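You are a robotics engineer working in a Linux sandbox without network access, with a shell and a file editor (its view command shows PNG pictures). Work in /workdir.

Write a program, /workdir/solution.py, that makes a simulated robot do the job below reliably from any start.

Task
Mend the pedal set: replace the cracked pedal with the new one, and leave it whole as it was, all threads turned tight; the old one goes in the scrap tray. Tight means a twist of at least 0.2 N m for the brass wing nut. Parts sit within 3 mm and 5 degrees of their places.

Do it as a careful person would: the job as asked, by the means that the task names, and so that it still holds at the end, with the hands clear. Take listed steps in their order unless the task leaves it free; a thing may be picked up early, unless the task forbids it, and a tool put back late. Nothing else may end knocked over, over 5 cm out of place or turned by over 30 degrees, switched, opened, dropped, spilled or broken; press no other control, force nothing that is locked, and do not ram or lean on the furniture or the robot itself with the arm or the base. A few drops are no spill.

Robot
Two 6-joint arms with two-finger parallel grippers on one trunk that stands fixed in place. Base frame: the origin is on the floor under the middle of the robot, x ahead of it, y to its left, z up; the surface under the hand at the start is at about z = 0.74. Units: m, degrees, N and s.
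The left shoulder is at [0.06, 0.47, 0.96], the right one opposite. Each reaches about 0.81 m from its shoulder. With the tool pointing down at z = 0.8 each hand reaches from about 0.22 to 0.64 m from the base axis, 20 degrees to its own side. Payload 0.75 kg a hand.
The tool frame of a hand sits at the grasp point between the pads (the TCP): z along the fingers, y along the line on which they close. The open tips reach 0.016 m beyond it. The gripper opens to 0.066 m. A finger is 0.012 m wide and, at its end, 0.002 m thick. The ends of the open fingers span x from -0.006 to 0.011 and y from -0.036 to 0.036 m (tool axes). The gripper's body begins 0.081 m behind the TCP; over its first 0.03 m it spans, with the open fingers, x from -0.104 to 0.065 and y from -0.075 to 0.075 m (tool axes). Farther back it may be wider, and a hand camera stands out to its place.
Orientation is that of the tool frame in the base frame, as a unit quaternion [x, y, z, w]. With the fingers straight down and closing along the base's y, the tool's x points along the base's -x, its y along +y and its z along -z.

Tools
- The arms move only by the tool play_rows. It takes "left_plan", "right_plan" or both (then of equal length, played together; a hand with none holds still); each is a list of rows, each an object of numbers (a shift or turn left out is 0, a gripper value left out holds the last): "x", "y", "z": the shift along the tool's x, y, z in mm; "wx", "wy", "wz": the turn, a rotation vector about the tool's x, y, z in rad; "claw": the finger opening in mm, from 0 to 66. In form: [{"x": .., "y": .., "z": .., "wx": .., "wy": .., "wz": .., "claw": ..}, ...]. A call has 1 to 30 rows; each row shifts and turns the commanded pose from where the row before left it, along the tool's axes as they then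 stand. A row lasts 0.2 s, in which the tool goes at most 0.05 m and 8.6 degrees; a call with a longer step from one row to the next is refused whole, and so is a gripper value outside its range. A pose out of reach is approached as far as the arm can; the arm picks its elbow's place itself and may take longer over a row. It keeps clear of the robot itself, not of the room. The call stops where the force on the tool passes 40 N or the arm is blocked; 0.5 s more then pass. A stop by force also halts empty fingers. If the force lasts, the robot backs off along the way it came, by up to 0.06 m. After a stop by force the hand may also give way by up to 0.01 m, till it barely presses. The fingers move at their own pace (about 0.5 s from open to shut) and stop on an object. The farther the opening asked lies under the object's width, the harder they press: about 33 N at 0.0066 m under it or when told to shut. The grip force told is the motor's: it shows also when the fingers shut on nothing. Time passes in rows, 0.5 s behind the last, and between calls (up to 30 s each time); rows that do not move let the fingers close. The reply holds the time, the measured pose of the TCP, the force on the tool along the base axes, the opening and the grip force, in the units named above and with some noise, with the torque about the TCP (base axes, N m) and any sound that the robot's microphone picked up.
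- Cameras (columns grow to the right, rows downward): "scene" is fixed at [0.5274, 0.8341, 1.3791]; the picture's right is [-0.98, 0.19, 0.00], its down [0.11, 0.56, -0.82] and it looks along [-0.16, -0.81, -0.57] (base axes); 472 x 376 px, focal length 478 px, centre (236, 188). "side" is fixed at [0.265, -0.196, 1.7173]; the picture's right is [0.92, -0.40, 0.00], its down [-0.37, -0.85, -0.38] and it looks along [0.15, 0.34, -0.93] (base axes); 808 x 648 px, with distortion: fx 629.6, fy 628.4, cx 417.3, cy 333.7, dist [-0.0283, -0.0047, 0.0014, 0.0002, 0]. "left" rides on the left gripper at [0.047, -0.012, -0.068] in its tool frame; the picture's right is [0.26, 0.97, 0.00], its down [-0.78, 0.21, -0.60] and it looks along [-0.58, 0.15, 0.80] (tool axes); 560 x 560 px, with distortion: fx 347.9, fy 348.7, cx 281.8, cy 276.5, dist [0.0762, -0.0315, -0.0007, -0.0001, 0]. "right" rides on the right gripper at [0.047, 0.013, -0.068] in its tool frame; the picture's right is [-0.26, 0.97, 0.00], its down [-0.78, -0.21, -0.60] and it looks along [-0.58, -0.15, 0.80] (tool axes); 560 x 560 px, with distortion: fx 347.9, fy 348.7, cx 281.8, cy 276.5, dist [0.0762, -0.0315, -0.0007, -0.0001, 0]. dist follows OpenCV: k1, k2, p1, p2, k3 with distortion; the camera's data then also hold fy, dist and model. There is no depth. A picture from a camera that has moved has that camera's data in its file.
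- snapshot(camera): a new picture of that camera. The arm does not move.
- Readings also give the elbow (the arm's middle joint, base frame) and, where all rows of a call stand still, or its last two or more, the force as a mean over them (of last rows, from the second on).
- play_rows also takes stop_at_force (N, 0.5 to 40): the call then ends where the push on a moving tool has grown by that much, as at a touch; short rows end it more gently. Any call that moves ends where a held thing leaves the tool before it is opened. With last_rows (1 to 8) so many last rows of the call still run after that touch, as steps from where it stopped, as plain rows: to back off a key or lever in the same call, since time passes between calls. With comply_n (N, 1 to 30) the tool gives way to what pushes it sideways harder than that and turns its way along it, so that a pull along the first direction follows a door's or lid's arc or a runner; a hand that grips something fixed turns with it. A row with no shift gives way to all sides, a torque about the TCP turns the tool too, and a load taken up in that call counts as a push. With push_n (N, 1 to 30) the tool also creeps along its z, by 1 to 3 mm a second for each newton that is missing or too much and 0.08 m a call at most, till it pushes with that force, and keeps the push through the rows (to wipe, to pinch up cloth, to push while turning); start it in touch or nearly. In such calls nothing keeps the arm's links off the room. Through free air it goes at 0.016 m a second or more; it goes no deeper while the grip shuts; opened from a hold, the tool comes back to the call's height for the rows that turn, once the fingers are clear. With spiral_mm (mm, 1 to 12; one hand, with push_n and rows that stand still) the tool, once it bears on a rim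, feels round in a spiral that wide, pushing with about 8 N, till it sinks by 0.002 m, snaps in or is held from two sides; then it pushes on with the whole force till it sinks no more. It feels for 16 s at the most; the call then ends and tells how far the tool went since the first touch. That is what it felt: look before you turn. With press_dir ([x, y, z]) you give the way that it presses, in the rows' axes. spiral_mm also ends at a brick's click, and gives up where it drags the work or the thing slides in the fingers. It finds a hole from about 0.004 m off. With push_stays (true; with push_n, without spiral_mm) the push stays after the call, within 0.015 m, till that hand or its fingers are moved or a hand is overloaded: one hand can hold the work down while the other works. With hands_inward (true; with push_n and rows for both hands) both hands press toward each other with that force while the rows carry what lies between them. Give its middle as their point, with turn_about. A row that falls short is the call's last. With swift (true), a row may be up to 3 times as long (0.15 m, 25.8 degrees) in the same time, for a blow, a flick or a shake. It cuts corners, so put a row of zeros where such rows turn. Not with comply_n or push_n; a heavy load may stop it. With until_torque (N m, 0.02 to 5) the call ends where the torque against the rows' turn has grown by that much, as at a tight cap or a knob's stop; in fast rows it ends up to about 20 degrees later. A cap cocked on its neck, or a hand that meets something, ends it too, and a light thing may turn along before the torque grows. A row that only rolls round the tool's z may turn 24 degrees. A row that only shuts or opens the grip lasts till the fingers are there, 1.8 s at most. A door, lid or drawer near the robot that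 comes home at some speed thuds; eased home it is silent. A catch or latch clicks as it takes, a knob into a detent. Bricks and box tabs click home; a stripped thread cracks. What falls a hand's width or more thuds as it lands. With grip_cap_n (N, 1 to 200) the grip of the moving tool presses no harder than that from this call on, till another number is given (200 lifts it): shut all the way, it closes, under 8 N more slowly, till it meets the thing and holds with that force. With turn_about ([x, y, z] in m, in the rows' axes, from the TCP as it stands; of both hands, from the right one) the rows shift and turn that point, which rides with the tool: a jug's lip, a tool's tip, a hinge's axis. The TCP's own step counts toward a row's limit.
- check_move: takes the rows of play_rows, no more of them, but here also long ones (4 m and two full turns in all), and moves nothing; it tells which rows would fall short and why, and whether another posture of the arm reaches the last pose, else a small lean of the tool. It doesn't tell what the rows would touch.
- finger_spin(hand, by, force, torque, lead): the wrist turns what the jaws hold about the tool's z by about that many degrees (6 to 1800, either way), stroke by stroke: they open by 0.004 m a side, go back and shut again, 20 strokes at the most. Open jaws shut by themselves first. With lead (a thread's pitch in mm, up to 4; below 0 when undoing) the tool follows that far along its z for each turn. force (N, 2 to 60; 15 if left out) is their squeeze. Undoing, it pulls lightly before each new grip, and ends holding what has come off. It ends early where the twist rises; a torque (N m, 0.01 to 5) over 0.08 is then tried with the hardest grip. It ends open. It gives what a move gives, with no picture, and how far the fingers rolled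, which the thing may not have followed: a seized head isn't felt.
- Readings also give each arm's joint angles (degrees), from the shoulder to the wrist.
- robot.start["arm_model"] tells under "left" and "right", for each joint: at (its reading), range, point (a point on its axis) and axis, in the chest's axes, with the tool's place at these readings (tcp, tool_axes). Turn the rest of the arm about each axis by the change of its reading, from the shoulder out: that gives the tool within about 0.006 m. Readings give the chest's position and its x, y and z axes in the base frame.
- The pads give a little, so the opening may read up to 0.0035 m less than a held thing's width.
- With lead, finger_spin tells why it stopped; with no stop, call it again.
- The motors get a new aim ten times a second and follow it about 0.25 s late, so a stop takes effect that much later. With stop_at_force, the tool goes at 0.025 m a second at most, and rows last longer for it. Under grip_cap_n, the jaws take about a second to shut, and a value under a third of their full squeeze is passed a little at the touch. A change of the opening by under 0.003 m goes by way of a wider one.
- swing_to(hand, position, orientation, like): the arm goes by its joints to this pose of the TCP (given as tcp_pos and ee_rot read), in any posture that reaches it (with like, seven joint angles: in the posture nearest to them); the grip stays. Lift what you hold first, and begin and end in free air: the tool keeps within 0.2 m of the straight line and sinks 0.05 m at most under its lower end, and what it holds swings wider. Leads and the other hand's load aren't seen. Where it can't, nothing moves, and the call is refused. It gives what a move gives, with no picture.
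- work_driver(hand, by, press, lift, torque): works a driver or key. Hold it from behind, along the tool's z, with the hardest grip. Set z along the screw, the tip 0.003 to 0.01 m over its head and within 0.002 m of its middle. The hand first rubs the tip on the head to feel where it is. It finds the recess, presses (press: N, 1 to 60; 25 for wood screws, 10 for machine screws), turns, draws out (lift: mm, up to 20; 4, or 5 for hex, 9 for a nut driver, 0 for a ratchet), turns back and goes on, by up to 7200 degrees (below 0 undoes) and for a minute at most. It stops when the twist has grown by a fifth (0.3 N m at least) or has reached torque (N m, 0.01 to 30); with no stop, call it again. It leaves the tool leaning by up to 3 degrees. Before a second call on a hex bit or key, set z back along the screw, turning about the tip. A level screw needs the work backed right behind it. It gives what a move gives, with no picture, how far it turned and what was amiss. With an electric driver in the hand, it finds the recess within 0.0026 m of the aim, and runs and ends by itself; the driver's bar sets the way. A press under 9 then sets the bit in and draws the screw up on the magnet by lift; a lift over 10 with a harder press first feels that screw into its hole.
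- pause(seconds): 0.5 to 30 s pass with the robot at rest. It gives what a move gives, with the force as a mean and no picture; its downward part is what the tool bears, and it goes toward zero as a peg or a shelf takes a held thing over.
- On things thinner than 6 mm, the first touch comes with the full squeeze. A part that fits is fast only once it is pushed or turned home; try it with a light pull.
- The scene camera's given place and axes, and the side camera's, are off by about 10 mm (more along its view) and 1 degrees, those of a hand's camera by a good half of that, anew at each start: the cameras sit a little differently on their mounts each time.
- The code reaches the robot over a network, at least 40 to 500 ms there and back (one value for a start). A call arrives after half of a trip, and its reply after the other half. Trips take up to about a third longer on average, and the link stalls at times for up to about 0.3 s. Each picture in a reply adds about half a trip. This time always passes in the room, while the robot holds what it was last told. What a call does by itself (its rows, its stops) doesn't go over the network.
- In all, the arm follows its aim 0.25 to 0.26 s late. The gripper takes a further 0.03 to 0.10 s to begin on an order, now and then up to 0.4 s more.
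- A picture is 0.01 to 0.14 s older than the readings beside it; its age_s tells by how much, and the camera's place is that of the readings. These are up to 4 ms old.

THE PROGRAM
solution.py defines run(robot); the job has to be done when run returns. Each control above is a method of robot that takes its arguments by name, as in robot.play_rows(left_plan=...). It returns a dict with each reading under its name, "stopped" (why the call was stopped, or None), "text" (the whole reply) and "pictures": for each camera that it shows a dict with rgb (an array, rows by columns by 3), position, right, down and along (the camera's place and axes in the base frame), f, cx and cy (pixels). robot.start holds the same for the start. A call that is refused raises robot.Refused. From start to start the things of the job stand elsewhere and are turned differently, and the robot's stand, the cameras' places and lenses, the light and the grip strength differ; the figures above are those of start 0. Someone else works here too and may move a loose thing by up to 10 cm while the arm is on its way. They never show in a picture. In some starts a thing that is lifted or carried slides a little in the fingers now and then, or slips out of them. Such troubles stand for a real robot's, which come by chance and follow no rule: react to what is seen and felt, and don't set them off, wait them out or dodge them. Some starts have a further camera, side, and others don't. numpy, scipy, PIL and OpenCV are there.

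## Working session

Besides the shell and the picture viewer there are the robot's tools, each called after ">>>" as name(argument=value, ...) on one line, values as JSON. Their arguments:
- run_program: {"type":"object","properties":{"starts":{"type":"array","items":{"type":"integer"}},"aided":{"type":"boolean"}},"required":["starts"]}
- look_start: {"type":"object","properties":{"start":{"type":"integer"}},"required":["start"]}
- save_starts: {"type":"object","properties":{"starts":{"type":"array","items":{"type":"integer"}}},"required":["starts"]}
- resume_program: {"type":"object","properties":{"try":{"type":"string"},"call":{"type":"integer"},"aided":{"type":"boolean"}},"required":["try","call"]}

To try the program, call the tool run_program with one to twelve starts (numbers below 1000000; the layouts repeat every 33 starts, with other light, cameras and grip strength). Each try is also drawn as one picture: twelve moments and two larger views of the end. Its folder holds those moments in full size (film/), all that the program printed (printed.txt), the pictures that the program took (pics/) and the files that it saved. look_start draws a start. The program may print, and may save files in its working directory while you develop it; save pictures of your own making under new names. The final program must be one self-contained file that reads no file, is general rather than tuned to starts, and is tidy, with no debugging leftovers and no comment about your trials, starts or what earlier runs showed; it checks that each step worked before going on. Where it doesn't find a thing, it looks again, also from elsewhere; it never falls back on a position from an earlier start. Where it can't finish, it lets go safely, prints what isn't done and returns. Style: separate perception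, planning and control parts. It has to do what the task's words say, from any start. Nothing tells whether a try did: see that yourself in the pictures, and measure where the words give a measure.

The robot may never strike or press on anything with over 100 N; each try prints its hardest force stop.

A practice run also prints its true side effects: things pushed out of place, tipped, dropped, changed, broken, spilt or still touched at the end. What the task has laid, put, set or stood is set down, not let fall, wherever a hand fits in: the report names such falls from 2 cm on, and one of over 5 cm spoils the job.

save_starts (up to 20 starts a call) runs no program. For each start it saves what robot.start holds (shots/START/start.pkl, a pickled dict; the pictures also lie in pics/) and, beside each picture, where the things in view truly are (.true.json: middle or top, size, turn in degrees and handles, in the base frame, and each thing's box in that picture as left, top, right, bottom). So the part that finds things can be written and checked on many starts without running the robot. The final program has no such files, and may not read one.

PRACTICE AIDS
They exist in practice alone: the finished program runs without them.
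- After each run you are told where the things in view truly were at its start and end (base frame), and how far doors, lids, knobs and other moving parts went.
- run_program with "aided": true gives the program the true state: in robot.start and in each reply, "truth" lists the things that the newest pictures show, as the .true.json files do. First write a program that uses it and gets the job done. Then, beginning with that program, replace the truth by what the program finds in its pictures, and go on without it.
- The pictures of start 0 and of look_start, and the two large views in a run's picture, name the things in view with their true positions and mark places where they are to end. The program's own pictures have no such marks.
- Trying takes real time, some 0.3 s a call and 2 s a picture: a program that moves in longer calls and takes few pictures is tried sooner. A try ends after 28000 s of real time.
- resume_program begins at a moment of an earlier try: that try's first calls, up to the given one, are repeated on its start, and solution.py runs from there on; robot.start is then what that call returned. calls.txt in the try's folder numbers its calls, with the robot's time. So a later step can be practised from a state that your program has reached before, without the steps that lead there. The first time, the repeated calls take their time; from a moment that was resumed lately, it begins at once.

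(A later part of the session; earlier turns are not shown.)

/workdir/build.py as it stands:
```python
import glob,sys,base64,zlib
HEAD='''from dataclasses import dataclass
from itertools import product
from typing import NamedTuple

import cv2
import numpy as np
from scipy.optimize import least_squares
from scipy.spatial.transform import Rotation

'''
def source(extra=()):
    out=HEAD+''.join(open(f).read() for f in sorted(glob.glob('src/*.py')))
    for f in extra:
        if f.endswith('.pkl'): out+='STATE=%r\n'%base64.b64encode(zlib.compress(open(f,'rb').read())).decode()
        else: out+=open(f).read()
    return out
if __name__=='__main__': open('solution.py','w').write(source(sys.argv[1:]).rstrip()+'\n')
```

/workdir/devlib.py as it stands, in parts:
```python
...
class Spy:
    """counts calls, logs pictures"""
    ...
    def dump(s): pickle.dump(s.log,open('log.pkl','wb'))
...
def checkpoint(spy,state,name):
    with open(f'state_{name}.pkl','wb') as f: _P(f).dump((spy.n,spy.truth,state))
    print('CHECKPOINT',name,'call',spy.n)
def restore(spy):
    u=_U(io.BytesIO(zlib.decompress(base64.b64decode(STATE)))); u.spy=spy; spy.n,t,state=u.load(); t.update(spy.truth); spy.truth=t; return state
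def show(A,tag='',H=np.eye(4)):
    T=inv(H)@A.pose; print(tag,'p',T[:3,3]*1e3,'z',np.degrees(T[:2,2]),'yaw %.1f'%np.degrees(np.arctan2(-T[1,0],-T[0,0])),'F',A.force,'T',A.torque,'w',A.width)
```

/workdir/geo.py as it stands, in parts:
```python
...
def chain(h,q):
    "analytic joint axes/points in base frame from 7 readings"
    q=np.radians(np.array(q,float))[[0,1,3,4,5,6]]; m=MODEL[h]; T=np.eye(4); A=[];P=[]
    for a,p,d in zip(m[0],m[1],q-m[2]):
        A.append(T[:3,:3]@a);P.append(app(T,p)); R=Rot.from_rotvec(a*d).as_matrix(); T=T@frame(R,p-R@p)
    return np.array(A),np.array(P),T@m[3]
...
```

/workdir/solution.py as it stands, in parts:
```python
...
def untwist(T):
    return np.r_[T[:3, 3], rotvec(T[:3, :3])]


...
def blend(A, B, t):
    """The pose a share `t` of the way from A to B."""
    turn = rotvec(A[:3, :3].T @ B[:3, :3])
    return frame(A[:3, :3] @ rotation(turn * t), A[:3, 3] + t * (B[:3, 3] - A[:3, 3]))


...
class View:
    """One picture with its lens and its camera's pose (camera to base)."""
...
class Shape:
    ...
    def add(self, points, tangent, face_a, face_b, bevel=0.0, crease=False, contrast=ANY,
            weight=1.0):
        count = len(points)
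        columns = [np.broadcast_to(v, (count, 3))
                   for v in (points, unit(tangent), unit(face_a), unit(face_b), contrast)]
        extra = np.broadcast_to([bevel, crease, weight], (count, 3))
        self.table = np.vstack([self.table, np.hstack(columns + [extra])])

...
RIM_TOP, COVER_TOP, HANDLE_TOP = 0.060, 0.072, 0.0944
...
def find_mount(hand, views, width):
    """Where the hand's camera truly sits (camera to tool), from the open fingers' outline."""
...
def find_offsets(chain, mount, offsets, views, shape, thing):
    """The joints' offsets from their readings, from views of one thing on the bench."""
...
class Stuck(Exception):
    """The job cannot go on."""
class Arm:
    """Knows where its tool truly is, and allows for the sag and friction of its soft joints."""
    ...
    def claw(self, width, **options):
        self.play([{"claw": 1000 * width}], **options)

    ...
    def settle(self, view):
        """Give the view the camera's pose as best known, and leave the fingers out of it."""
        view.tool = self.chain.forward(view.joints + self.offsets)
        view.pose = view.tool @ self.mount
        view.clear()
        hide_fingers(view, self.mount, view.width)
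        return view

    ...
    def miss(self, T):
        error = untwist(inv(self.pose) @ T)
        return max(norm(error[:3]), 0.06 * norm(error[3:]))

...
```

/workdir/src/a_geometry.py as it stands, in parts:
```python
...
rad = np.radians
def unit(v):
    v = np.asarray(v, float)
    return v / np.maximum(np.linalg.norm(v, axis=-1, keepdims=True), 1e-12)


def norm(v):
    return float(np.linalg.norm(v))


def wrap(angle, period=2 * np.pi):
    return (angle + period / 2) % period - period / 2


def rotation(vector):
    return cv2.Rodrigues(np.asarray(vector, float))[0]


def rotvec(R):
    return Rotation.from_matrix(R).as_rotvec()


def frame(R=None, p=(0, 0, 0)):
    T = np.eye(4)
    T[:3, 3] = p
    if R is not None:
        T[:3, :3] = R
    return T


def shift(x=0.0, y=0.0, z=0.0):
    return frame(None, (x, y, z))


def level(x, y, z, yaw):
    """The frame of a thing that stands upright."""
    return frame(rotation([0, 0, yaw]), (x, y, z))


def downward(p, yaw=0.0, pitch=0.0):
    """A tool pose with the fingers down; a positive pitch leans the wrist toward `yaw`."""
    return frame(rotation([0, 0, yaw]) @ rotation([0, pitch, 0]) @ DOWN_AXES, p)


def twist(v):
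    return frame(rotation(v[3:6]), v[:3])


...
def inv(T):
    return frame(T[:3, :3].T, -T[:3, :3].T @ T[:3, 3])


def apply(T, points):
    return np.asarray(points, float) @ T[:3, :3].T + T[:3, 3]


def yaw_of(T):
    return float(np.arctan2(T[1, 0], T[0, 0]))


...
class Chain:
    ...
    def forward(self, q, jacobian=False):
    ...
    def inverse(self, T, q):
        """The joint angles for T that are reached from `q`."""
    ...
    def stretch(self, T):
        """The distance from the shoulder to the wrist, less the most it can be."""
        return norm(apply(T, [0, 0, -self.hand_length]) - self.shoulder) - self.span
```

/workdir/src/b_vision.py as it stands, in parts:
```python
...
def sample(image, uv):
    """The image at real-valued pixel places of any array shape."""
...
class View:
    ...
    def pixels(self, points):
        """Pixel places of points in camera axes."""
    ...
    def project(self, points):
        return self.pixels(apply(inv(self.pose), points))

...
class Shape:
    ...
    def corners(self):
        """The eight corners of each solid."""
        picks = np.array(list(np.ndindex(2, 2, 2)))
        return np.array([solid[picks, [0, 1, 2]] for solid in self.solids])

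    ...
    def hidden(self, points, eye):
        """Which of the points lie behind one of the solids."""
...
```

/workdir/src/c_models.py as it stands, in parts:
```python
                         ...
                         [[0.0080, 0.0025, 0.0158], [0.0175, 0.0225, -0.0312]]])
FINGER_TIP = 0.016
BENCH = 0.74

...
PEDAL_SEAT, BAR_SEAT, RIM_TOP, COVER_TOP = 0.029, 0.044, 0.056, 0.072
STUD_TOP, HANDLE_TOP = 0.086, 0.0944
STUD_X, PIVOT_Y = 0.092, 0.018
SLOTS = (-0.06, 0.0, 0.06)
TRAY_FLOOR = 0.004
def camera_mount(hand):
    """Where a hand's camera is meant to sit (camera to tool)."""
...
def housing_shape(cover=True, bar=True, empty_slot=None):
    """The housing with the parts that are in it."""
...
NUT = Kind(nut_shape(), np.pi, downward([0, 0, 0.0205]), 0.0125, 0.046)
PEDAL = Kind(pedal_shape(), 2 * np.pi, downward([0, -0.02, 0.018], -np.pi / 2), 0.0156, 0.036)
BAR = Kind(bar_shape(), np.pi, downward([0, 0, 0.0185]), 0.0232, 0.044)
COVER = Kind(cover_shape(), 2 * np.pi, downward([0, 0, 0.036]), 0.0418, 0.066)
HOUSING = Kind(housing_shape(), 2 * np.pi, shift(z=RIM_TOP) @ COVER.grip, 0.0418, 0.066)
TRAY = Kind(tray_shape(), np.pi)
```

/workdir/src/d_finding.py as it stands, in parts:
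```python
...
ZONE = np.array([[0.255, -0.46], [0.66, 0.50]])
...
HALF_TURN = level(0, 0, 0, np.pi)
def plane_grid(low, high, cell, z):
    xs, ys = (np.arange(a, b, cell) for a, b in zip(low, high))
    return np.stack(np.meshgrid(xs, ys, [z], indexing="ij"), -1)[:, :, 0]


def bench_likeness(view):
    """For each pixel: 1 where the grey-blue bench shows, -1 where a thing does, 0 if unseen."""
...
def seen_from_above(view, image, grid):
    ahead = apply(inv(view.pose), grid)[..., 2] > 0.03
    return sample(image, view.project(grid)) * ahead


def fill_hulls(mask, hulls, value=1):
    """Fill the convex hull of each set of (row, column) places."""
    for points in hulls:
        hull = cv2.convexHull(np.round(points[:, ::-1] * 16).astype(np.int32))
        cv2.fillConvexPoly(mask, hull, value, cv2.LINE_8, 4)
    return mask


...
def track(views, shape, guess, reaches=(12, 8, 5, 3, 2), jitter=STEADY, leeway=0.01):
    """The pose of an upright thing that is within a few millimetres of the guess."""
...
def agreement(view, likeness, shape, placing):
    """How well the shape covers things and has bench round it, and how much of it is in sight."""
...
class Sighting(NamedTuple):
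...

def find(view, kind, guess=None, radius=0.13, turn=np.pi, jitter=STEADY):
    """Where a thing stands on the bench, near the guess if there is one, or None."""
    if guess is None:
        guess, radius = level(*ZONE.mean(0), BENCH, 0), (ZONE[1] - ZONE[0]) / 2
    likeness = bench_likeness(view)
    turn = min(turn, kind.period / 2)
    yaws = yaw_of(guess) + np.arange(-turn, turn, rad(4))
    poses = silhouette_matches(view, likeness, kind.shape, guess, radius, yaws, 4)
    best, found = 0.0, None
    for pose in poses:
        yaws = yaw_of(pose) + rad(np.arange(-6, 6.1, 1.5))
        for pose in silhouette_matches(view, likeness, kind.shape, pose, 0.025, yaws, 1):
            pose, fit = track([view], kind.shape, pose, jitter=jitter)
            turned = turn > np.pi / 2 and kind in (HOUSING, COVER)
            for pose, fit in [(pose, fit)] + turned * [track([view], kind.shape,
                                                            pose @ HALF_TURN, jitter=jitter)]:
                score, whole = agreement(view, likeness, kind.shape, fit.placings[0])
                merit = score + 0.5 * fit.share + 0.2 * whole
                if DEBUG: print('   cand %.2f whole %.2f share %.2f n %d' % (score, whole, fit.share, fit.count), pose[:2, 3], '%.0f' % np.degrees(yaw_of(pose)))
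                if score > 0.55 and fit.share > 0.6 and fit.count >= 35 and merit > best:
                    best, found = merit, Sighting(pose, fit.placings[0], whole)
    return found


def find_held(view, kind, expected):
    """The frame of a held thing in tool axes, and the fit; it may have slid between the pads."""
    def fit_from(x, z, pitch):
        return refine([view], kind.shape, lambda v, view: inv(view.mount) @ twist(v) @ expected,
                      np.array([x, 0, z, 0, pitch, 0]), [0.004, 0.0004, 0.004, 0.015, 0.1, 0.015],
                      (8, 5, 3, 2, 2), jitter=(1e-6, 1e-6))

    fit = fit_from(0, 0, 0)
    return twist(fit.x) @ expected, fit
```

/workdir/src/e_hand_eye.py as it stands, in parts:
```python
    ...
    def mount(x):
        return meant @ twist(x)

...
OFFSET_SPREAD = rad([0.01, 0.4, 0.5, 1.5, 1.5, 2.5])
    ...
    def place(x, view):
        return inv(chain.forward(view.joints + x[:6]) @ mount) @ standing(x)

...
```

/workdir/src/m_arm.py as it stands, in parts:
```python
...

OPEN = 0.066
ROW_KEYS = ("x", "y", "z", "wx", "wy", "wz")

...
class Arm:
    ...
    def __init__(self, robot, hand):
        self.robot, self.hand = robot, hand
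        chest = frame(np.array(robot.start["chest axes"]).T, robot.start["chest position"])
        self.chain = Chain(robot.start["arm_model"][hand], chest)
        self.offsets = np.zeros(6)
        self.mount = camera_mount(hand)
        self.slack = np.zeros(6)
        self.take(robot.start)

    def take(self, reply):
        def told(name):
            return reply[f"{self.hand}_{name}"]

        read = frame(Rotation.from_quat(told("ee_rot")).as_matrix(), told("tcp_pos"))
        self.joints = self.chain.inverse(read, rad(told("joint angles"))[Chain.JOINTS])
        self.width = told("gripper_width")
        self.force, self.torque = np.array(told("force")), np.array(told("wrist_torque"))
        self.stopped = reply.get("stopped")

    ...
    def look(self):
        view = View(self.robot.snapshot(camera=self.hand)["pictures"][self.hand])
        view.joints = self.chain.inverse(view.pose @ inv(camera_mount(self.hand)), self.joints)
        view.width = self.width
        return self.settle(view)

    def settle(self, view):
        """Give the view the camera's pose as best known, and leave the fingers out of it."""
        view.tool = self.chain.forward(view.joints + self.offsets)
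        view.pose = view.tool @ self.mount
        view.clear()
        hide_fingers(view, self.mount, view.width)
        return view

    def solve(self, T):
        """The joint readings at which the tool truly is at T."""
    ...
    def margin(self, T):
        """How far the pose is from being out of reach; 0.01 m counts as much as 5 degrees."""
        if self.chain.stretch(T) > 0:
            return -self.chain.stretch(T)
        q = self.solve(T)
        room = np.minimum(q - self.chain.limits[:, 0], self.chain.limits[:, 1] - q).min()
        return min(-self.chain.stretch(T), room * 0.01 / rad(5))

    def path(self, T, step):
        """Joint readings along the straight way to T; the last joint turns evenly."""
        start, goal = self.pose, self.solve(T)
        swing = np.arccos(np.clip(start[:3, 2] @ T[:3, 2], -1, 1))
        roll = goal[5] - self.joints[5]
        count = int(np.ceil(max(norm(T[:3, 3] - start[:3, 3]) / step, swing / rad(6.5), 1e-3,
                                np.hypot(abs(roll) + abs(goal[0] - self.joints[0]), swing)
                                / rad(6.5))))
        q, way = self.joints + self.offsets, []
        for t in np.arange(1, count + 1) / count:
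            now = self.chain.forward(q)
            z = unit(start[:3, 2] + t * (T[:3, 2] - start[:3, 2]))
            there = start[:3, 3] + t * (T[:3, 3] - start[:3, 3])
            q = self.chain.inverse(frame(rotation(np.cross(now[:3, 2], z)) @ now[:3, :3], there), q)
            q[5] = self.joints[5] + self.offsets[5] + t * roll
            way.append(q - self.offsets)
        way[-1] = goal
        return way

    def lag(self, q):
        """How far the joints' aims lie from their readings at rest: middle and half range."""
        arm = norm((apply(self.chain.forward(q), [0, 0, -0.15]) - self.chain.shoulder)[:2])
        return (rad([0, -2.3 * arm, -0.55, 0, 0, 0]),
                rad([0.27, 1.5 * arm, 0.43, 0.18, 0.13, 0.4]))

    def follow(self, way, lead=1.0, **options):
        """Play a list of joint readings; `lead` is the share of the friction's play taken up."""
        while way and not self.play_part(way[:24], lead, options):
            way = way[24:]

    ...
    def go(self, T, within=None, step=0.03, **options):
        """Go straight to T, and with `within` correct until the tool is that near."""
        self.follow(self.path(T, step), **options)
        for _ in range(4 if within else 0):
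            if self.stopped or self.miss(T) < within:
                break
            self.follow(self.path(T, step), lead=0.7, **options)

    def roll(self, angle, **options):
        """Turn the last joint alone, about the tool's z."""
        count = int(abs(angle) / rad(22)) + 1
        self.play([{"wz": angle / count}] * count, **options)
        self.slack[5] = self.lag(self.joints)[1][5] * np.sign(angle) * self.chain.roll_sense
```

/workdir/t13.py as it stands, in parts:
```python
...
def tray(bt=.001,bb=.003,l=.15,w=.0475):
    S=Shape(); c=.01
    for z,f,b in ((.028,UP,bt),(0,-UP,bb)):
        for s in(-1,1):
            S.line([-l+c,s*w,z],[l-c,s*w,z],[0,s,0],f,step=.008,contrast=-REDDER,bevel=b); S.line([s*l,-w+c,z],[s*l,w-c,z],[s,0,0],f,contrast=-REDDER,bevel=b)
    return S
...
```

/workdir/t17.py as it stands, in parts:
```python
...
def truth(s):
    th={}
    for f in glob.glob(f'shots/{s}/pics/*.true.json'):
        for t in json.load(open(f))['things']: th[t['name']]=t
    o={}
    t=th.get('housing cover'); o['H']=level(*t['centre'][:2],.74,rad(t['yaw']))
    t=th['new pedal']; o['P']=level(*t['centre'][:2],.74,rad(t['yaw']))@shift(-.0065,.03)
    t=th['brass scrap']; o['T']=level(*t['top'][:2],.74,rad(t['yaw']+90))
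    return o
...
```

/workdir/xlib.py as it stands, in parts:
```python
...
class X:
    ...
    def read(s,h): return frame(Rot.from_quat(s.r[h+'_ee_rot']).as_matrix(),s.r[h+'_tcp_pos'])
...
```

```bash
cd /workdir && python3 - <<'E'
p='src/d_finding.py'; s=open(p).read()
a=s.index('            turned = turn'); b=s.index('    return found')
s=s[:a]+'''            score, whole = agreement(view, likeness, kind.shape, fit.placings[0])
            merit = score + 0.5 * fit.share + 0.2 * whole
            if DEBUG > 1: print('   cand %.2f whole %.2f share %.2f n %d' % (score, whole, fit.share, fit.count), pose[:2, 3] * 1e3, '%.0f' % np.degrees(yaw_of(pose)))
            if score > 0.55 and fit.share > 0.6 and fit.count >= 35 and merit > best:
                best, found = merit, Sighting(pose, fit.placings[0], whole)
'''+s[b:]
s=s.replace('''def find_held(''','''def right_way_round(views, housing):
    """The housing's pose, or that turned by half, whichever has the pedals where they show."""
    maps = [bench_likeness(view) for view in views]
    return max((housing, housing @ HALF_TURN), key=lambda pose: sum(
        agreement(view, likeness, HOUSING.shape, inv(view.pose) @ pose)[0]
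        for view, likeness in zip(views, maps)))


def tarnished_slot(views, housing):
    """The slot whose pedal has lost its shine: that is the cracked one."""
    def shine(slot):
        pad = [[slot + np.sign(slot) * 0.012, y, PEDAL_SEAT + 0.0064] for y in (-0.12, -0.135)]
        values = [0.0]
        for view in views:
            uv = view.project(apply(housing, pad))
            eye = apply(inv(housing), view.pose[:3, 3])
            if sample(view.free, uv).min() > 0.9 and not HOUSING.shape.hidden(np.array(pad), eye).any():
                values.append(sample(view.image[..., 0], uv).mean())
        return max(values) or np.inf

    return min(SLOTS, key=shine)


def find_held(''')
s+='''class BenchMap:
    """Which cells of the zone are known to hold nothing but the things of the job."""

    CELL = 0.004

    def __init__(self):
        self.grid = plane_grid(*ZONE, self.CELL, BENCH)
        self.bare = np.zeros(self.grid.shape[:2], bool)

    def footprint(self, things):
        mask = np.zeros(self.bare.shape, np.uint8)
        for shape, pose in things:
            fill_hulls(mask, (apply(pose, shape.corners)[..., :2] - ZONE[0]) / self.CELL)
        return mask

    def note(self, view):
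        self.bare |= seen_from_above(view, bench_likeness(view), self.grid) > 0.5

    def claim(self, shape, pose):
        """Take it that there is bench under a thing and closely round it."""
        self.bare |= cv2.dilate(self.footprint([(shape, pose)]), np.ones((11, 11), np.uint8)) > 0

    def room(self, things, edge=True):
        """How far each cell is from the things, from all else, and from the zone's edge."""
        _, labels, stats, _ = cv2.connectedComponentsWithStats((~self.bare).astype(np.uint8))
        stain = stats[:, cv2.CC_STAT_AREA] * self.CELL ** 2 < 0.0005
        free = (self.bare | stain[labels]) & (self.footprint(things) == 0)
        free = np.pad(free, 1, constant_values=not edge).astype(np.uint8)
        return cv2.distanceTransform(free, cv2.DIST_L2, 5)[1:-1, 1:-1] * self.CELL


'''
open(p,'w').write(s)
p='src/a_geometry.py'; s=open(p).read()
s=s.replace('''def twist(v):''','''def raised(T, by):
    return shift(z=by) @ T


def twist(v):''')
s=s.rstrip()+'''

    def within_reach(self, T):
        """The pose, drawn toward the shoulder as far as need be."""
        way = unit(apply(T, [0, 0, -self.hand_length]) - self.shoulder)
        return shift(*(-way * max(0.0, self.stretch(T) + 0.002))) @ T


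'''
open(p,'w').write(s)
E
cat > src/h_planning.py <<'E'
# ======================================================================================
# Planning: viewpoints, grips, places and routes
# ======================================================================================

HOVER = 0.055
CLEAR_HEIGHT = BENCH + HANDLE_TOP + 0.02
EASY_REACH = 0.47


def hand_points(width):
    """Points on the fingers, the camera and the gripper's body, in tool axes."""
    fingers = [(x, side * (width / 2 + out), z) for side in (-1, 1)
               for z, out, ends in ((FINGER_TIP, 0.001, (-0.005, 0.008)),
                                    (0.0, 0.009, (-0.009, 0.011)),
                                    (-0.03, 0.022, (-0.02, 0.018)),
                                    (-0.06, 0.035, (-0.03, 0.025))) for x in ends]
    camera = list(product((0.03, 0.07), (-0.035, 0.0, 0.035), [-0.055]))
    body = list(product(np.linspace(-0.104, 0.065, 6), np.linspace(-0.075, 0.075, 5), [-0.081]))
    return np.array(fingers + camera + body)


def gap_to(points, things):
    """The least distance from the points to the solids of the things."""
    least = np.inf
    for shape, pose in things:
        low, high = np.array(shape.solids).transpose(1, 0, 2)
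        p = apply(inv(pose), points)[:, None]
        outside = np.maximum(np.maximum(low - p, p - high), 0)
        least = min(least, np.linalg.norm(outside, axis=2).min())
    return least


def overhang(T):
    """How far the hand reaches over the back of the zone, where an instruction card leans."""
    points = apply(T, hand_points(OPEN))
    return max(0.0, (points[:, 0] - 0.62 - 0.36 * (points[:, 2] - BENCH)).max())


def viewpoints(arm, target, distances, pitches, leans):
    """Tool poses in free air from which the camera has the target above the fingertips."""
    for yaw, distance, pitch, lean in product(range(-180, 180, 20), distances, pitches, leans):
        R = downward([0, 0, 0], rad(yaw), rad(pitch))[:3, :3] @ rotation([rad(lean), 0, 0])
        T = frame(R, target - R @ apply(arm.mount, distance * unit([0, -0.2, 1])))
        if (arm.chain.stretch(T) < -0.012 and T[0, 3] > 0.2 and not overhang(T)
                and apply(T, hand_points(OPEN))[:, 2].min() > CLEAR_HEIGHT):
            yield T


def overviews(arm, points, distance):
    """Viewpoints that show the points well, the best first, each from another side."""
    def cost(T):
        uv = arm.lens.pixels(apply(inv(T @ arm.mount), points))
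        sight = points.mean(0) - apply(T, arm.mount[:3, 3])
        turn = norm(rotvec(T[:3, :3].T @ now[:3, :3]))
        return (-4 * sample(arm.lens.free, uv).mean() + unit(sight)[2] + 2 * norm(sight)
                + 0.15 * turn)

    now, given = arm.pose, []
    choices = viewpoints(arm, points.mean(0), (distance, 1.25 * distance), (-12, 0, 12, 24, 34),
                         (-15, 0, 15))
    for T in sorted(choices, key=cost):
        if all(abs(wrap(yaw_of(T) - yaw)) > rad(50) for yaw in given) and arm.margin(T) > 0.01:
            given.append(yaw_of(T))
            yield T


def calibration_views(arm, target, count=6):
    """The viewpoints that tell most about the joints' offsets, in a handy order."""
    def knowledge(T):
        _, J = arm.chain.forward(arm.solve(T), True)
        turn = J[3:]
        move = J[:3] + np.cross(turn.T, target - T[:3, 3]).T
        J = np.c_[np.r_[move, turn], np.eye(6)[:, [0, 1, 5]]] / np.repeat([0.0006, 0.003], 3)[:, None]
        return J.T @ J

    choices = list(viewpoints(arm, target, (0.24, 0.3), (0, 14, 26), (-16, 0, 16)))
    choices = [T for T in choices[::max(1, len(choices) // 90)] if arm.margin(T) > 0.012]
    gains = [knowledge(T) for T in choices]
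    known, picked = np.diag(np.r_[OFFSET_SPREAD, 1, 1, 1] ** -2.0), []
    while gains and len(picked) < count:
        k = int(np.argmax([np.linalg.slogdet(known + gain)[1] for gain in gains]))
        known = known + gains.pop(k)
        picked.append(choices.pop(k))
    picked.sort(key=lambda T: arm.solve(T)[5])
    return picked if arm.joints[5] < 0 else picked[::-1]


def grips(kind, pitches=(0,), leans=(0,), alongs=(0.0,), flip_cost=0.0):
    """Ways to hold a thing, each with its cost: the tool's pose in the thing's frame."""
    pads = shift(z=FINGER_TIP - 0.004)
    lowest = apply(kind.grip, hand_points(kind.opening))[:, 2].min()
    for flip, pitch, lean, along in product((0, 1), pitches, leans, alongs):
        turn = rotation([0, 0, flip * np.pi]) @ rotation([0, rad(pitch), 0])
        grip = kind.grip @ shift(along) @ pads @ frame(turn @ rotation([rad(lean), 0, 0])) @ inv(pads)
        sunk = lowest - apply(grip, hand_points(kind.opening))[:, 2].min()
        yield (flip * flip_cost + (abs(pitch) + 3 * abs(lean)) / 15 + abs(along) / 0.05,
               raised(grip, max(0.0, sunk - 0.0005)))


def grip_works(arm, kind, T, things):
    return (max(arm.chain.stretch(T), arm.chain.stretch(raised(T, HOVER))) < -0.005
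            and gap_to(apply(T, hand_points(kind.opening)), things) > 0.003
            and arm.margin(T) > 0.005)


def choose_grip(arm, kind, choices, stations):
    """The cheapest grip that works at each station (a pose, the things round it), with its cost."""
    best = (np.inf, None)
    for cost, grip in sorted(choices, key=lambda choice: choice[0]):
        if cost < best[0] and all(grip_works(arm, kind, pose @ grip, things)
                                  for pose, things in stations):
            rolls = np.array([arm.solve(pose @ grip)[5] for pose, _ in stations])
            cost += (0.3 * abs(np.diff(rolls)).sum() + 0.05 * abs(rolls[0] - arm.joints[5])
                     + 60 * max(overhang(pose @ grip) for pose, _ in stations))
            best = min(best, (cost, grip), key=lambda choice: choice[0])
    return best


def places(bench, arm, kind, things, source, yaws):
    """Poses on the bench with room for a thing and in easy reach, the best first."""
    room, found = bench.room(things), []
    half = int(np.linalg.norm(kind.shape.corners[..., :2], axis=2).max() / bench.CELL) + 2
    for yaw in yaws:
        turned = level(0, 0, 0, yaw)
        mask = fill_hulls(np.zeros((2 * half + 1,) * 2, np.uint8),
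                          apply(turned, kind.shape.corners)[..., :2] / bench.CELL + half)
        gap = cv2.erode(room, mask, borderValue=0)[::2, ::2]
        spots, gap = bench.grid[::2, ::2][gap > 0.007], gap[gap > 0.007]
        reach = np.linalg.norm((spots + apply(turned, kind.grip[:3, 3]) - arm.chain.shoulder)[:, :2],
                               axis=1)
        cost = (3 * np.maximum(reach - EASY_REACH, 0) + 8 * np.maximum(0.025 - gap, 0)
                + np.linalg.norm(spots[:, :2] - source[:2, 3], axis=1)
                + 0.02 * abs(wrap(yaw - yaw_of(source))))
        found += [(c, *spot, yaw) for c, spot in zip(cost, spots)]
    return (level(*place[1:]) for place in sorted(found)[:1500])


def routes(start, goal):
    """Ways to slide a thing over the bench, as lists of poses close together."""
    move, turn = (goal - start)[:2, 3], wrap(yaw_of(goal) - yaw_of(start))
    t = np.linspace(0, 1, int(max(norm(move) / 0.02, abs(turn) / rad(4))) + 3)
    paces = (t, np.sin(t * np.pi / 2), 1 - np.cos(t * np.pi / 2))
    for k, (x, y, yaw) in enumerate(product(paces, repeat=3)):
        yield [level(*(start[:2, 3] + move * [a, b]), BENCH, yaw_of(start) + turn * c)
               for a, b, c in zip(x, y, yaw)]


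def tightness(bench, room, shape, route):
    """The least room that a thing has along a route, less that which it lacks at its ends."""
    gaps = [room[bench.footprint([(shape, pose)]) > 0].min(initial=1.0) for pose in route]
    return float(np.mean(np.maximum(0.025 - np.array(gaps), 0) ** 2)), min(gaps)


def best_route(bench, shape, start, goal, things):
    """The route with most room, and the least gap along it."""
    room = bench.room(things, edge=False)
    route = min(routes(start, goal), key=lambda route: tightness(bench, room, shape, route)[0])
    return route, tightness(bench, room, shape, route)[1]


def work_pose(tray):
    """Where the housing is in easy reach of both hands, with room for a pedal beside the tray."""
    tray_edge = apply(tray, TRAY.shape.corners)[..., 1].max()
    return level(0.355, float(np.clip(tray_edge + 0.225, 0.025, 0.095)), BENCH, -np.pi / 2)


E
python3 - <<'E'
p='/workdir/src/m_arm.py'; s=open(p).read()
s=s.replace('''OPEN = 0.066
ROW_KEYS''','''ROW_KEYS''')
s=s.replace('''        self.slack = np.zeros(6)
        self.take(robot.start)
''','''        self.slack = np.zeros(6)
        self.picture_shifts = []
        self.lens = None
        self.take(robot.start)
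''')
s=s.replace('''        read = frame(Rotation.from_quat(told("ee_rot")).as_matrix(), told("tcp_pos"))
        self.joints = self.chain.inverse(read, ''','''        self.read = frame(Rotation.from_quat(told("ee_rot")).as_matrix(), told("tcp_pos"))
        self.joints = self.chain.inverse(self.read, ''')
s=s.replace('''        view.joints = self.chain.inverse(view.pose @ inv(camera_mount(self.hand)), self.joints)
''','''        told = view.pose @ inv(camera_mount(self.hand))
        self.picture_shifts.append(told[:3, 3] - self.read[:3, 3])
        told[:3, 3] -= np.median(self.picture_shifts, 0)
        view.joints = self.chain.inverse(told, self.joints)
''')
s=s.replace('''        view.pose = view.tool @ self.mount
''','''        view.mount, view.pose = self.mount, view.tool @ self.mount
''')
a=s.index('    def path('); b=s.index('    def lag(')
s=s[:a]+'''    def path(self, T, step, joints=None):
        """Joint readings along the straight way to T; the last joint turns evenly."""
        joints = self.joints if joints is None else joints
        q, way = joints + self.offsets, []
        start, T = self.chain.forward(q), self.chain.within_reach(T)
        goal = self.solve(T)
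        swing = np.arccos(np.clip(start[:3, 2] @ T[:3, 2], -1, 1))
        roll = goal[5] - joints[5]
        turn = np.hypot(abs(roll) + abs(goal[0] - joints[0]), swing)
        count = int(max(norm(T[:3, 3] - start[:3, 3]) / step, turn / rad(6.5))) + 1
        for t in np.arange(1, count) / count:
            now = self.chain.forward(q)
            z = unit(start[:3, 2] + t * (T[:3, 2] - start[:3, 2]))
            there = frame(rotation(np.cross(now[:3, 2], z)) @ now[:3, :3],
                          start[:3, 3] + t * (T[:3, 3] - start[:3, 3]))
            q = self.chain.inverse(self.chain.within_reach(there), q)
            q[5] = joints[5] + self.offsets[5] + t * roll
            way.append(q - self.offsets)
        return way + [goal]

'''+s[b:]
s=s.replace('''    def roll(self, angle''','''    def go_by(self, poses, step=0.03, **options):
        way = [self.joints]
        for T in poses:
            way += self.path(T, step, way[-1])
        self.follow(way[1:], **options)

    def travel(self, T, height=CLEAR_HEIGHT + FINGER_TIP, step=0.04):
        """Go to T; where it is not straight above or below, no lower than `height` on the way."""
        now = self.pose
        if norm((T - now)[:2, 3]) < 0.012 and norm(rotvec(now[:3, :3].T @ T[:3, :3])) < rad(6):
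            return self.go(T, step=step)
        first = [raised(now, height - now[2, 3])] if now[2, 3] < height - 0.003 else []
        last = [raised(T, height - T[2, 3])] if T[2, 3] < height - 0.003 else []
        self.go_by(first + last + [T], step)

    def roll(self, angle''')
open(p,'w').write(s)
p='/workdir/src/c_models.py'; s=open(p).read()
s=s.replace("FINGER_TIP = 0.016\n","FINGER_TIP, OPEN = 0.016, 0.066\n").replace("0.0418, 0.066)","0.0418, OPEN)")
open(p,'w').write(s)
E
sed -i 's/def find(view, kind, guess=None/def find(view, kind, guess=None/' src/d_finding.py; python3 -c "import dev"
```

```text
(no output)
```

```bash
cd /workdir && cat > src/g_scene.py <<'E'
# ======================================================================================
# Perception: what is known of the scene
# ======================================================================================

KINDS = {"housing": HOUSING, "tray": TRAY, "cover": COVER, "bar": BAR, "left nut": NUT,
         "right nut": NUT, "old pedal": PEDAL, "new pedal": PEDAL}


class Scene:
    """Where the things lie, and which parts are in the housing."""

    def __init__(self):
        self.bench = BenchMap()
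        self.poses = {}
        self.seated = {"left nut", "right nut", "cover", "bar", "old pedal"}
        self.slot = SLOTS[-1]

    def seat(self, name):
        """The place of a part in the housing's frame."""
        if KINDS[name] is PEDAL:
            return shift(self.slot, 0, PEDAL_SEAT)
        return {"left nut": shift(-STUD_X, PIVOT_Y, COVER_TOP),
                "right nut": shift(STUD_X, PIVOT_Y, COVER_TOP),
                "cover": shift(0, 0, RIM_TOP), "bar": shift(0, PIVOT_Y, BAR_SEAT)}[name]

    def place(self, name):
        return self.poses["housing"] @ self.seat(name)

    def pose(self, name):
        return self.place(name) if name in self.seated else self.poses[name]

    def kind(self, name):
        if name != "housing":
            return KINDS[name]
        empty = None if self.seated & {"old pedal", "new pedal"} else self.slot
        return replace(HOUSING, shape=housing_shape("cover" in self.seated, "bar" in self.seated,
                                                    empty))

    def things(self, *but):
        return [(self.kind(name).shape, pose) for name, pose in self.poses.items()
                if name not in but]


E
cat > src/n_skills.py <<'E'
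# ======================================================================================
# Control: looking, taking and laying down
# ======================================================================================

CARRY_HEIGHT = BENCH + STUD_TOP + 0.012


class Retry(Exception):
    """A step went wrong in a way that a new look and a new try may mend."""


class Hands:
    """Both arms, and what they can do with any of the things."""

    def __init__(self, robot):
        self.scene = Scene()
        self.arms = {hand: Arm(robot, hand) for hand in ("left", "right")}
        self.calibrated = set()
        for hand, arm in self.arms.items():
            view = View(robot.start["pictures"][hand])
            view.joints, view.width = arm.joints, arm.width
            arm.mount = find_mount(hand, [view], arm.width)[0]
            arm.lens = arm.settle(view)

    def park(self, arm):
        T = downward([0.3, arm.chain.shoulder[1], 1.0])
        if norm((T - arm.pose)[:3, 3]) > 0.03:
            arm.travel(T, BENCH + 0.19)

    def use(self, hand):
        """The arm, with the other one out of its way."""
        self.park(self.arms["left" if hand == "right" else "right"])
        return self.arms[hand]

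    def look(self, arm, T=None):
        if T is not None:
            arm.travel(T)
        view = arm.look()
        if arm.hand in self.calibrated:
            self.scene.bench.note(view)
        return view

    def seek(self, arm, name):
        """Find a thing on the bench: where it was, or else anywhere in the zone."""
        kind, guess = self.scene.kind(name), self.scene.poses.get(name)
        jitter = STEADY if arm.hand in self.calibrated else SHAKY
        turn = rad(80) if guess is not None and name in ("housing", "cover") else np.pi
        if guess is None and (seen := find(arm.lens, kind, jitter=SHAKY)):
            guess = seen.pose
        patch = np.array(list(product((-0.13, 0.13), (-0.13, 0.0, 0.13), [0.0])))
        stations = sorted((np.array([0.45, y, BENCH]) for y in (-0.26, -0.03, 0.2)),
                          key=lambda p: abs(p[1] - (arm.chain.shoulder[1] / 2 if guess is None
                                                    else guess[1, 3])))
        aimed = guess is not None
        for _ in range(7):
            if not aimed and not stations:
                break
            points = (apply(guess, kind.shape.corners).reshape(-1, 3) if aimed
                      else stations.pop(0) + patch)
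            distance = 0.17 if kind is NUT and aimed else 0.29
            seen = None
            for T in islice(overviews(arm, points, distance), 2):
                seen = find(self.look(arm, T), kind, guess, 0.13 if aimed else 0.25, turn, jitter)
                if seen:
                    break
            if DEBUG: print(' seek', name, aimed, seen and (seen.pose[:2, 3] * 1e3, '%.1f' % np.degrees(yaw_of(seen.pose)), '%.2f' % seen.whole))
            if seen and (seen.whole > 0.85 or aimed and norm((seen.pose - guess)[:2, 3]) < 0.02):
                self.scene.poses[name] = seen.pose
                self.scene.bench.claim(kind.shape, seen.pose)
                return seen.pose
            aimed, guess = seen is not None, seen.pose if seen else guess
        raise Stuck(f"the {name} is not to be found")

    def calibrate(self, arm, name):
        """Learn the camera's mount and the joints' offsets from views all round a thing."""
        kind = self.scene.kind(name)
        for _ in range(3):
            guess = self.seek(arm, name)
            views = [self.look(arm, T) for T in calibration_views(arm, apply(guess, [0, 0, 0.04]))]
            if len(views) < 4:
                break
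            arm.mount = find_mount(arm.hand, views, arm.width)[0]
            result = find_offsets(arm.chain, arm.mount, [arm.settle(v) for v in views], kind, guess)
            if result:
                arm.offsets, self.scene.poses[name] = result
                self.calibrated.add(arm.hand)
                for view in views:
                    self.scene.bench.note(arm.settle(view))
                return views
        raise Stuck(f"the {arm.hand} hand's camera gives no steady view of the {name}")

    def recheck(self, arm, name):
        """Look from close by whether a thing is where it was, and note its exact place."""
        name = "housing" if name in self.scene.seated else name
        kind, guess, view = self.scene.kind(name), self.scene.poses[name], self.look(arm)
        if name == "housing":
            pose, fit = track([view], kind.shape, guess, (20, 12, 8, 5, 3, 2))
            if DEBUG: print('  track share %.2f n %d' % (fit.share, fit.count), fit.x * 1e3, fit.spread * 1e3)
            pose = pose if fit.share > 0.6 and fit.count > 30 else None
        else:
            seen = find(view, kind, guess, 0.02, rad(12))
            pose = seen.pose if seen else None
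            if DEBUG and seen: print('  recheck', name, untwist(inv(guess) @ pose)[[0, 1, 5]] * 1e3)
        if pose is None:
            self.seek(arm, name)
            raise Retry(f"the {name} was not where it had been")
        self.scene.poses[name] = pose

    def reach_round(self, arm, name, grip):
        """Bring the open fingers round a thing."""
        arm.travel(raised(self.scene.pose(name) @ grip, HOVER))
        arm.claw(KINDS[name].opening)
        self.recheck(arm, name)
        T = self.scene.pose(name) @ grip
        arm.go(raised(T, 0.022), within=0.0012)
        arm.go(T, within=0.001, step=0.006, stop_at_force=None) if False else arm.go(T, within=0.001, step=0.006)
        if DEBUG: print('  reach', name, untwist(inv(T) @ arm.pose) * 1e3)

    def grasp(self, arm, name, grip):
        """Shut the fingers on a thing; gives its frame in tool axes."""
        self.reach_round(arm, name, grip)
        arm.claw(0)
        if DEBUG: print('  width', arm.width)
        if abs(arm.width - KINDS[name].width) > 0.003:
            self.let_go(arm, name)
            raise Retry(f"the fingers did not get the {name}")
        held = inv(arm.pose) @ self.scene.pose(name)
        wanted = inv(grip)
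        return shift(held[0, 3] - wanted[0, 3], 0, held[2, 3] - wanted[2, 3]) @ wanted

    def let_go(self, arm, name):
        arm.claw(KINDS[name].opening)
        arm.go(raised(arm.pose, HOVER), step=0.02)

    def lift(self, arm, name, held):
        """Lift what is held straight up, until it is above all else."""
        now = arm.pose
        arm.go(raised(now, CARRY_HEIGHT - (now @ held)[2, 3]), step=0.01)
        self.scene.poses.pop(name, None)
        self.scene.seated.discard(name)
        return self.in_hand(arm, name, held)

    def in_hand(self, arm, name, held):
        """The frame of the held thing in tool axes as it is now."""
        kind = KINDS[name]
        if abs(arm.width - kind.width) > 0.003:
            raise Stuck(f"the {name} slipped out")
        now, fit = find_held(self.look(arm), kind, held)
        if DEBUG: print('  held', name, 'share %.2f n %d' % (fit.share, fit.count), fit.x * 1e3, fit.spread * 1e3)
        return now

    def carry(self, arm, held, pose):
        """Bring the held thing to a pose, high enough on the way."""
        arm.travel(pose @ inv(held), CARRY_HEIGHT + (pose @ inv(held))[2, 3] - pose[2, 3], 0.025)

    def lay(self, arm, name, held, pose):
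        self.carry(arm, held, raised(pose, 0.03))
        T = pose @ inv(self.in_hand(arm, name, held))
        arm.go(raised(T, 0.008), within=0.0015, step=0.01)
        arm.go(raised(T, -0.0005), step=0.003)
        if DEBUG: print('  lay', name, untwist(inv(T) @ arm.pose) * 1e3, arm.force)
        self.scene.poses[name] = pose
        self.let_go(arm, name)

    def slide(self, arm, name, grip, route):
        """Slide a thing over the bench along a route that begins where it lies."""
        start = route[0]
        held = self.grasp(arm, name, grip)
        off = inv(start) @ self.scene.poses[name]
        arm.go_by([pose @ blend(off, np.eye(4), k / len(route)) @ inv(held)
                   for k, pose in enumerate(route[1:], 2)], step=0.01)
        if DEBUG: print('  slid', name, untwist(inv(route[-1] @ inv(held)) @ arm.pose) * 1e3, arm.force, arm.width)
        there = arm.pose @ held
        self.scene.poses[name] = level(*there[:2, 3], BENCH, yaw_of(there))
        self.let_go(arm, name)


E
sed -i 's/        arm.go(T, within=0.001, step=0.006, stop_at_force=None) if False else arm.go(T, within=0.001, step=0.006)/        arm.go(T, within=0.001, step=0.006)/' src/n_skills.py
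cat > src/p_threads.py <<'E'
# ======================================================================================
# Control: the wing nuts
# ======================================================================================

PITCH = 0.001


def nut_grip(arm, pose, sense):
    """The grip on a nut that leaves the wrist room for half a turn; sense 1 screws on."""
    return min((NUT.grip, NUT.grip @ HALF_TURN), key=lambda grip: abs(
        arm.solve(pose @ grip)[5] + sense * arm.chain.roll_sense * np.pi / 2))


def unscrew(hands, arm, name):
    """Turn a nut off its stud by half turns; gives its frame in tool axes."""
    grip = nut_grip(arm, hands.scene.pose(name), -1)
    hands.reach_round(arm, name, grip)
    start = hands.scene.pose(name) @ grip
    for stroke in range(1, 25):
        arm.claw(0)
        if abs(arm.width - NUT.width) > 0.003:
            hands.let_go(arm, name)
            raise Retry(f"the fingers did not get the {name}")
        before = arm.pose
        arm.roll(-np.pi)
        start[:2, 3] = (before + arm.pose)[:2, 3] / 2
        if DEBUG > 1: print('   stroke', stroke, arm.width, apply(inv(hands.scene.pose(name)), [before[:3, 3], arm.pose[:3, 3]]).ravel() * 1e3)
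        if stroke >= 15 and stroke % 3 == 0:
            low = arm.pose
            arm.go(raised(low, 0.008), step=0.004)
            if DEBUG: print('  pull', stroke, (arm.pose - low)[:3, 3] * 1e3, arm.force)
            if arm.pose[2, 3] - low[2, 3] > 0.005:
                return inv(NUT.grip)
            arm.go(low, step=0.004)
        arm.claw(NUT.opening)
        arm.roll(np.pi)
        T = raised(start, min(stroke, 14) * PITCH / 2)
        if arm.miss(T) > 0.0012:
            arm.go(T, within=0.001)
    hands.let_go(arm, name)
    raise Retry(f"the {name} does not come off")


E
cat > src/r_job.py <<'E'
# ======================================================================================
# The job
# ======================================================================================

SQUARE_YAWS = rad([0, 90, 180, -90])


class Job:
    def __init__(self, robot):
        self.hands = Hands(robot)
        self.scene = self.hands.scene
        self.home = self.work = None
        self.spots = {}

    def attempt(self, step, *arguments):
        for _ in range(5):
            try:
                return step(*arguments)
            except Retry as trouble:
                print(f"again: {trouble}")
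        raise Stuck(str(trouble))

    def nearer_arm(self, point):
        arms = self.hands.arms
        return self.hands.use(min(arms, key=lambda hand: norm(point - arms[hand].chain.shoulder)))

    def survey(self):
        hands, scene = self.hands, self.scene
        views = hands.calibrate(hands.use("left"), "housing")
        self.home = scene.poses["housing"] = right_way_round(views, scene.poses["housing"])
        scene.bench.claim(HOUSING.shape, self.home)
        scene.slot = tarnished_slot(views, self.home)
        right = hands.use("right")
        hands.calibrate(right, "tray")
        hands.seek(right, "new pedal")
        self.work = work_pose(scene.poses["tray"])

    def move_housing(self, goal):
        """Slide the closed housing by the cover's handle."""
        hands, scene = self.hands, self.scene
        start = scene.poses["housing"]
        route, gap = best_route(scene.bench, HOUSING.shape, start, goal, scene.things("housing"))
        stations = [(pose, []) for pose in (start, route[len(route) // 2], goal)]
        for hand in ("left", "right"):
            arm = hands.arms[hand]
            _, grip = choose_grip(arm, HOUSING, grips(HOUSING, (0, -10, 10, -20, 20), (0, -8, 8)),
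                                  stations)
            if grip is not None:
                if DEBUG: print(' route gap', gap, len(route))
                hands.slide(hands.use(hand), "housing", grip, route)
                there = hands.seek(arm, "housing")
                if norm((there - goal)[:2, 3]) > 0.012 or abs(yaw_of(inv(goal) @ there)) > rad(5):
                    raise Retry("the housing has not got to its place")
                return
        raise Stuck("the housing is out of reach")

    def pedal_grip(self, name, others):
        """The grip by which the right hand can bring a pedal from the bench into its slot."""
        scene = self.scene
        return choose_grip(self.hands.arms["right"], PEDAL, grips(PEDAL, flip_cost=3),
                           [(scene.poses[name], others), (self.work @ scene.seat(name), [])])[1]

    def fetch_pedal(self, name, route):
        """Bring a pedal into the right hand's easy reach, and out of the housing's route."""
        hands, scene, arm = self.hands, self.scene, self.hands.arms["right"]
        for _ in range(5):
            pose, others = scene.poses[name], scene.things(name)
            later = others + [(scene.kind("housing").shape, step) for step in route]
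            body = apply(pose, PEDAL.shape.corners).reshape(-1, 3) * [1, 1, 0] + [0, 0, BENCH + 0.032]
            if gap_to(body, later[len(others):]) > 0.015 and self.pedal_grip(name, later) is not None:
                return
            choices = list(grips(PEDAL, (0, -10, 10, -20, 20)))
            choices = [c for c in choices if grip_works(arm, PEDAL, pose @ c[1], others)]
            yaws = rad([-90, 90, -80, 100, -100, 80])
            for goal in islice(places(scene.bench, arm, PEDAL, later, pose, yaws), 0, 600, 6):
                if not choices:
                    break
                _, grip = choose_grip(arm, PEDAL, choices, [(pose, others), (goal, others)])
                if grip is not None and grip_works(arm, PEDAL, goal @ PEDAL.grip, later):
                    if DEBUG: print(' stage to', goal[:2, 3], np.degrees(yaw_of(goal)))
                    held = hands.lift(hands.use("right"), name, hands.grasp(hands.use("right"), name, grip))
                    hands.lay(arm, name, held, goal)
                    break
            else:
                choices = []
            if not choices:
                self.draw_nearer(name)
            hands.seek(hands.use("right"), name)
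        raise Stuck(f"the {name} cannot be brought within reach")

    def draw_nearer(self, name):
        """Slide a pedal that lies too far for lifting, by whichever end a hand can reach."""
        hands, scene = self.hands, self.scene
        pose, others = scene.poses[name], scene.things(name)
        plan = plan_slide(scene.bench, hands.arms, pose, others)
        if plan is None:
            raise Stuck(f"the {name} is out of reach")
        hand, grip, route = plan
        if DEBUG: print(' draw', hand, untwist(inv(PEDAL.grip) @ grip), route[-1][:2, 3], np.degrees(yaw_of(route[-1])))
        hands.slide(hands.use(hand), name, grip, route)

    def arrange(self):
        """Bring the housing and the new pedal to where the hands work best."""
        scene = self.scene
        plan = (scene.bench, HOUSING.shape, scene.poses["housing"], self.work)
        route, gap = best_route(*plan, scene.things("housing", "new pedal"))
        if best_route(*plan, scene.things("housing"))[1] < min(gap, 0.015):
            self.attempt(self.fetch_pedal, "new pedal", route)
        self.attempt(self.move_housing, self.work)
        self.hands.calibrate(self.hands.use("right"), "housing")
        self.attempt(self.fetch_pedal, "new pedal", [self.scene.poses["housing"]])

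    def choose_spots(self):
        """Choose where on the bench the parts wait."""
        hands, scene = self.hands, self.scene
        left = hands.use("left")
        patch = np.array(list(product((0.28, 0.45, 0.6), (0.12, 0.24, 0.36), [BENCH])))
        for T in islice(overviews(left, patch, 0.3), 2):
            hands.look(left, T)
        hands.seek(left, "housing")
        things = scene.things()
        for name, hand in (("cover", "left"), ("bar", "left"), ("left nut", "left"),
                           ("right nut", "right")):
            arm, kind = hands.arms[hand], KINDS[name]
            source = scene.pose(name)
            for spot in islice(places(scene.bench, arm, kind, things, source, SQUARE_YAWS), 0, None, 5):
                stations = [(source, []), (spot, things)]
                _, grip = choose_grip(arm, kind, grips(kind), stations)
                if grip is not None:
                    break
            else:
                raise Stuck(f"there is no room for the {name}")
            if DEBUG: print(' spot', name, spot[:2, 3], np.degrees(yaw_of(spot)))
            self.spots[name] = (hand, grip, spot)
            things = things + [(kind.shape, spot)]

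    def take_off(self, name):
        hands = self.hands
        hand, grip, spot = self.spots[name]
        arm = hands.use(hand)
        if KINDS[name] is NUT:
            held = unscrew(hands, arm, name)
            if not np.allclose(grip, NUT.grip):
                spot = spot @ HALF_TURN
        else:
            held = hands.grasp(arm, name, grip)
        hands.lay(arm, name, hands.lift(arm, name, held), spot)

    def scrap_pedal(self):
        hands, scene, name = self.hands, self.scene, "old pedal"
        arm = hands.use("right")
        tray = raised(hands.seek(arm, "tray"), TRAY_FLOOR)
        hands.seek(arm, "housing")
        plans = []
        for yaw in (np.pi / 2, -np.pi / 2):
            goal = tray @ level(0, 0, 0, yaw) @ shift(-0.0065, 0.03)
            stations = [(scene.pose(name), []), (goal, scene.things("tray"))]
            plans.append((*choose_grip(arm, PEDAL, grips(PEDAL, (0, -10, 10, -20, 20), flip_cost=1),
                                       stations), goal))
        _, grip, goal = min(plans, key=lambda plan: plan[0])
        if grip is None:
            raise Stuck("the tray is out of reach")
        hands.lay(arm, name, hands.lift(arm, name, hands.grasp(arm, name, grip)), goal)


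E
cat >> src/h_planning.py <<'E'
def plan_slide(bench, arms, pose, things):
    """Hand, grip and route that slide a far pedal nearer to the right shoulder, or None."""
    def distance(T):
        return norm((apply(T, PEDAL.grip[:3, 3]) - arms["right"].chain.shoulder)[:2])

    room, plans = bench.room(things, edge=False), []
    least = min(0.012, tightness(bench, room, PEDAL.shape, [pose])[1])
    steps = np.arange(-0.12, 0.121, 0.02)
    goals = [shift(x, y) @ pose @ level(0, 0, 0, rad(turn))
             for x, y, turn in product(steps, steps, (0, -20, 20))]
    goals = [(max(distance(T), 0.53) + 0.1 * norm(untwist(inv(pose) @ T) * [1, 1, 0, 0, 0, 0.2]), T)
             for T in goals if distance(T) < distance(pose) - 0.015]
    goals = [(cost, next(routes(pose, T))) for cost, T in sorted(goals, key=lambda goal: goal[0])]
    goals = [goal for goal in goals if tightness(bench, room, PEDAL.shape, goal[1])[1] >= least]
    choices = sorted(grips(PEDAL, range(-40, 41, 10), (0, -12, 12), (-0.085, -0.065, 0, 0.025, 0.05)),
                     key=lambda choice: choice[0])
    for hand, arm in arms.items():
        usable = (choice for choice in choices if grip_works(arm, PEDAL, pose @ choice[1], things))
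        for grip_cost, grip in islice(usable, 12):
            for cost, route in goals:
                if (all(grip_works(arm, PEDAL, T @ grip, things) for T in route[::-3])
                        and abs(arm.solve(route[-1] @ grip) - arm.solve(pose @ grip))[5] < 2):
                    plans.append((cost + 0.004 * grip_cost, hand, grip, route))
                    break
    return min(plans, key=lambda plan: plan[0])[1:] if plans else None


E
sed -i 's/from dataclasses import dataclass/from dataclasses import dataclass, replace/; s/from itertools import product/from itertools import islice, product/' build.py
cat >> devlib.py <<'E'
DEBUG=1
def stages(robot,names,first=None):
    R=Spy(robot); import time
    try:
        J=restore(R) if 'STATE' in globals() else Job(R)
        for name,f in names:
            print('==',name,'call',R.n,'t %.0f'%R.last['t'],'cpu %.0f'%time.process_time()); R.tag=name; f(J)
            if name[0]!='_': checkpoint(R,J,name)
    finally: R.dump()
E
cat > e.py <<'E'
FIRST=[('_survey',lambda J:J.survey()),('arranged',lambda J:J.arrange()),('_spots',lambda J:J.choose_spots()),
 ('_ln',lambda J:J.attempt(J.take_off,'left nut')),('_rn',lambda J:J.attempt(J.take_off,'right nut')),
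 ('_cover',lambda J:J.attempt(J.take_off,'cover')),('_bar',lambda J:J.attempt(J.take_off,'bar')),('apart',lambda J:J.attempt(J.scrap_pedal))]
def run(robot): stages(robot,FIRST)
E
python3 build.py devlib.py e.py && python3 -c "exec(open('solution.py').read())"
```

```text
(no output)
```

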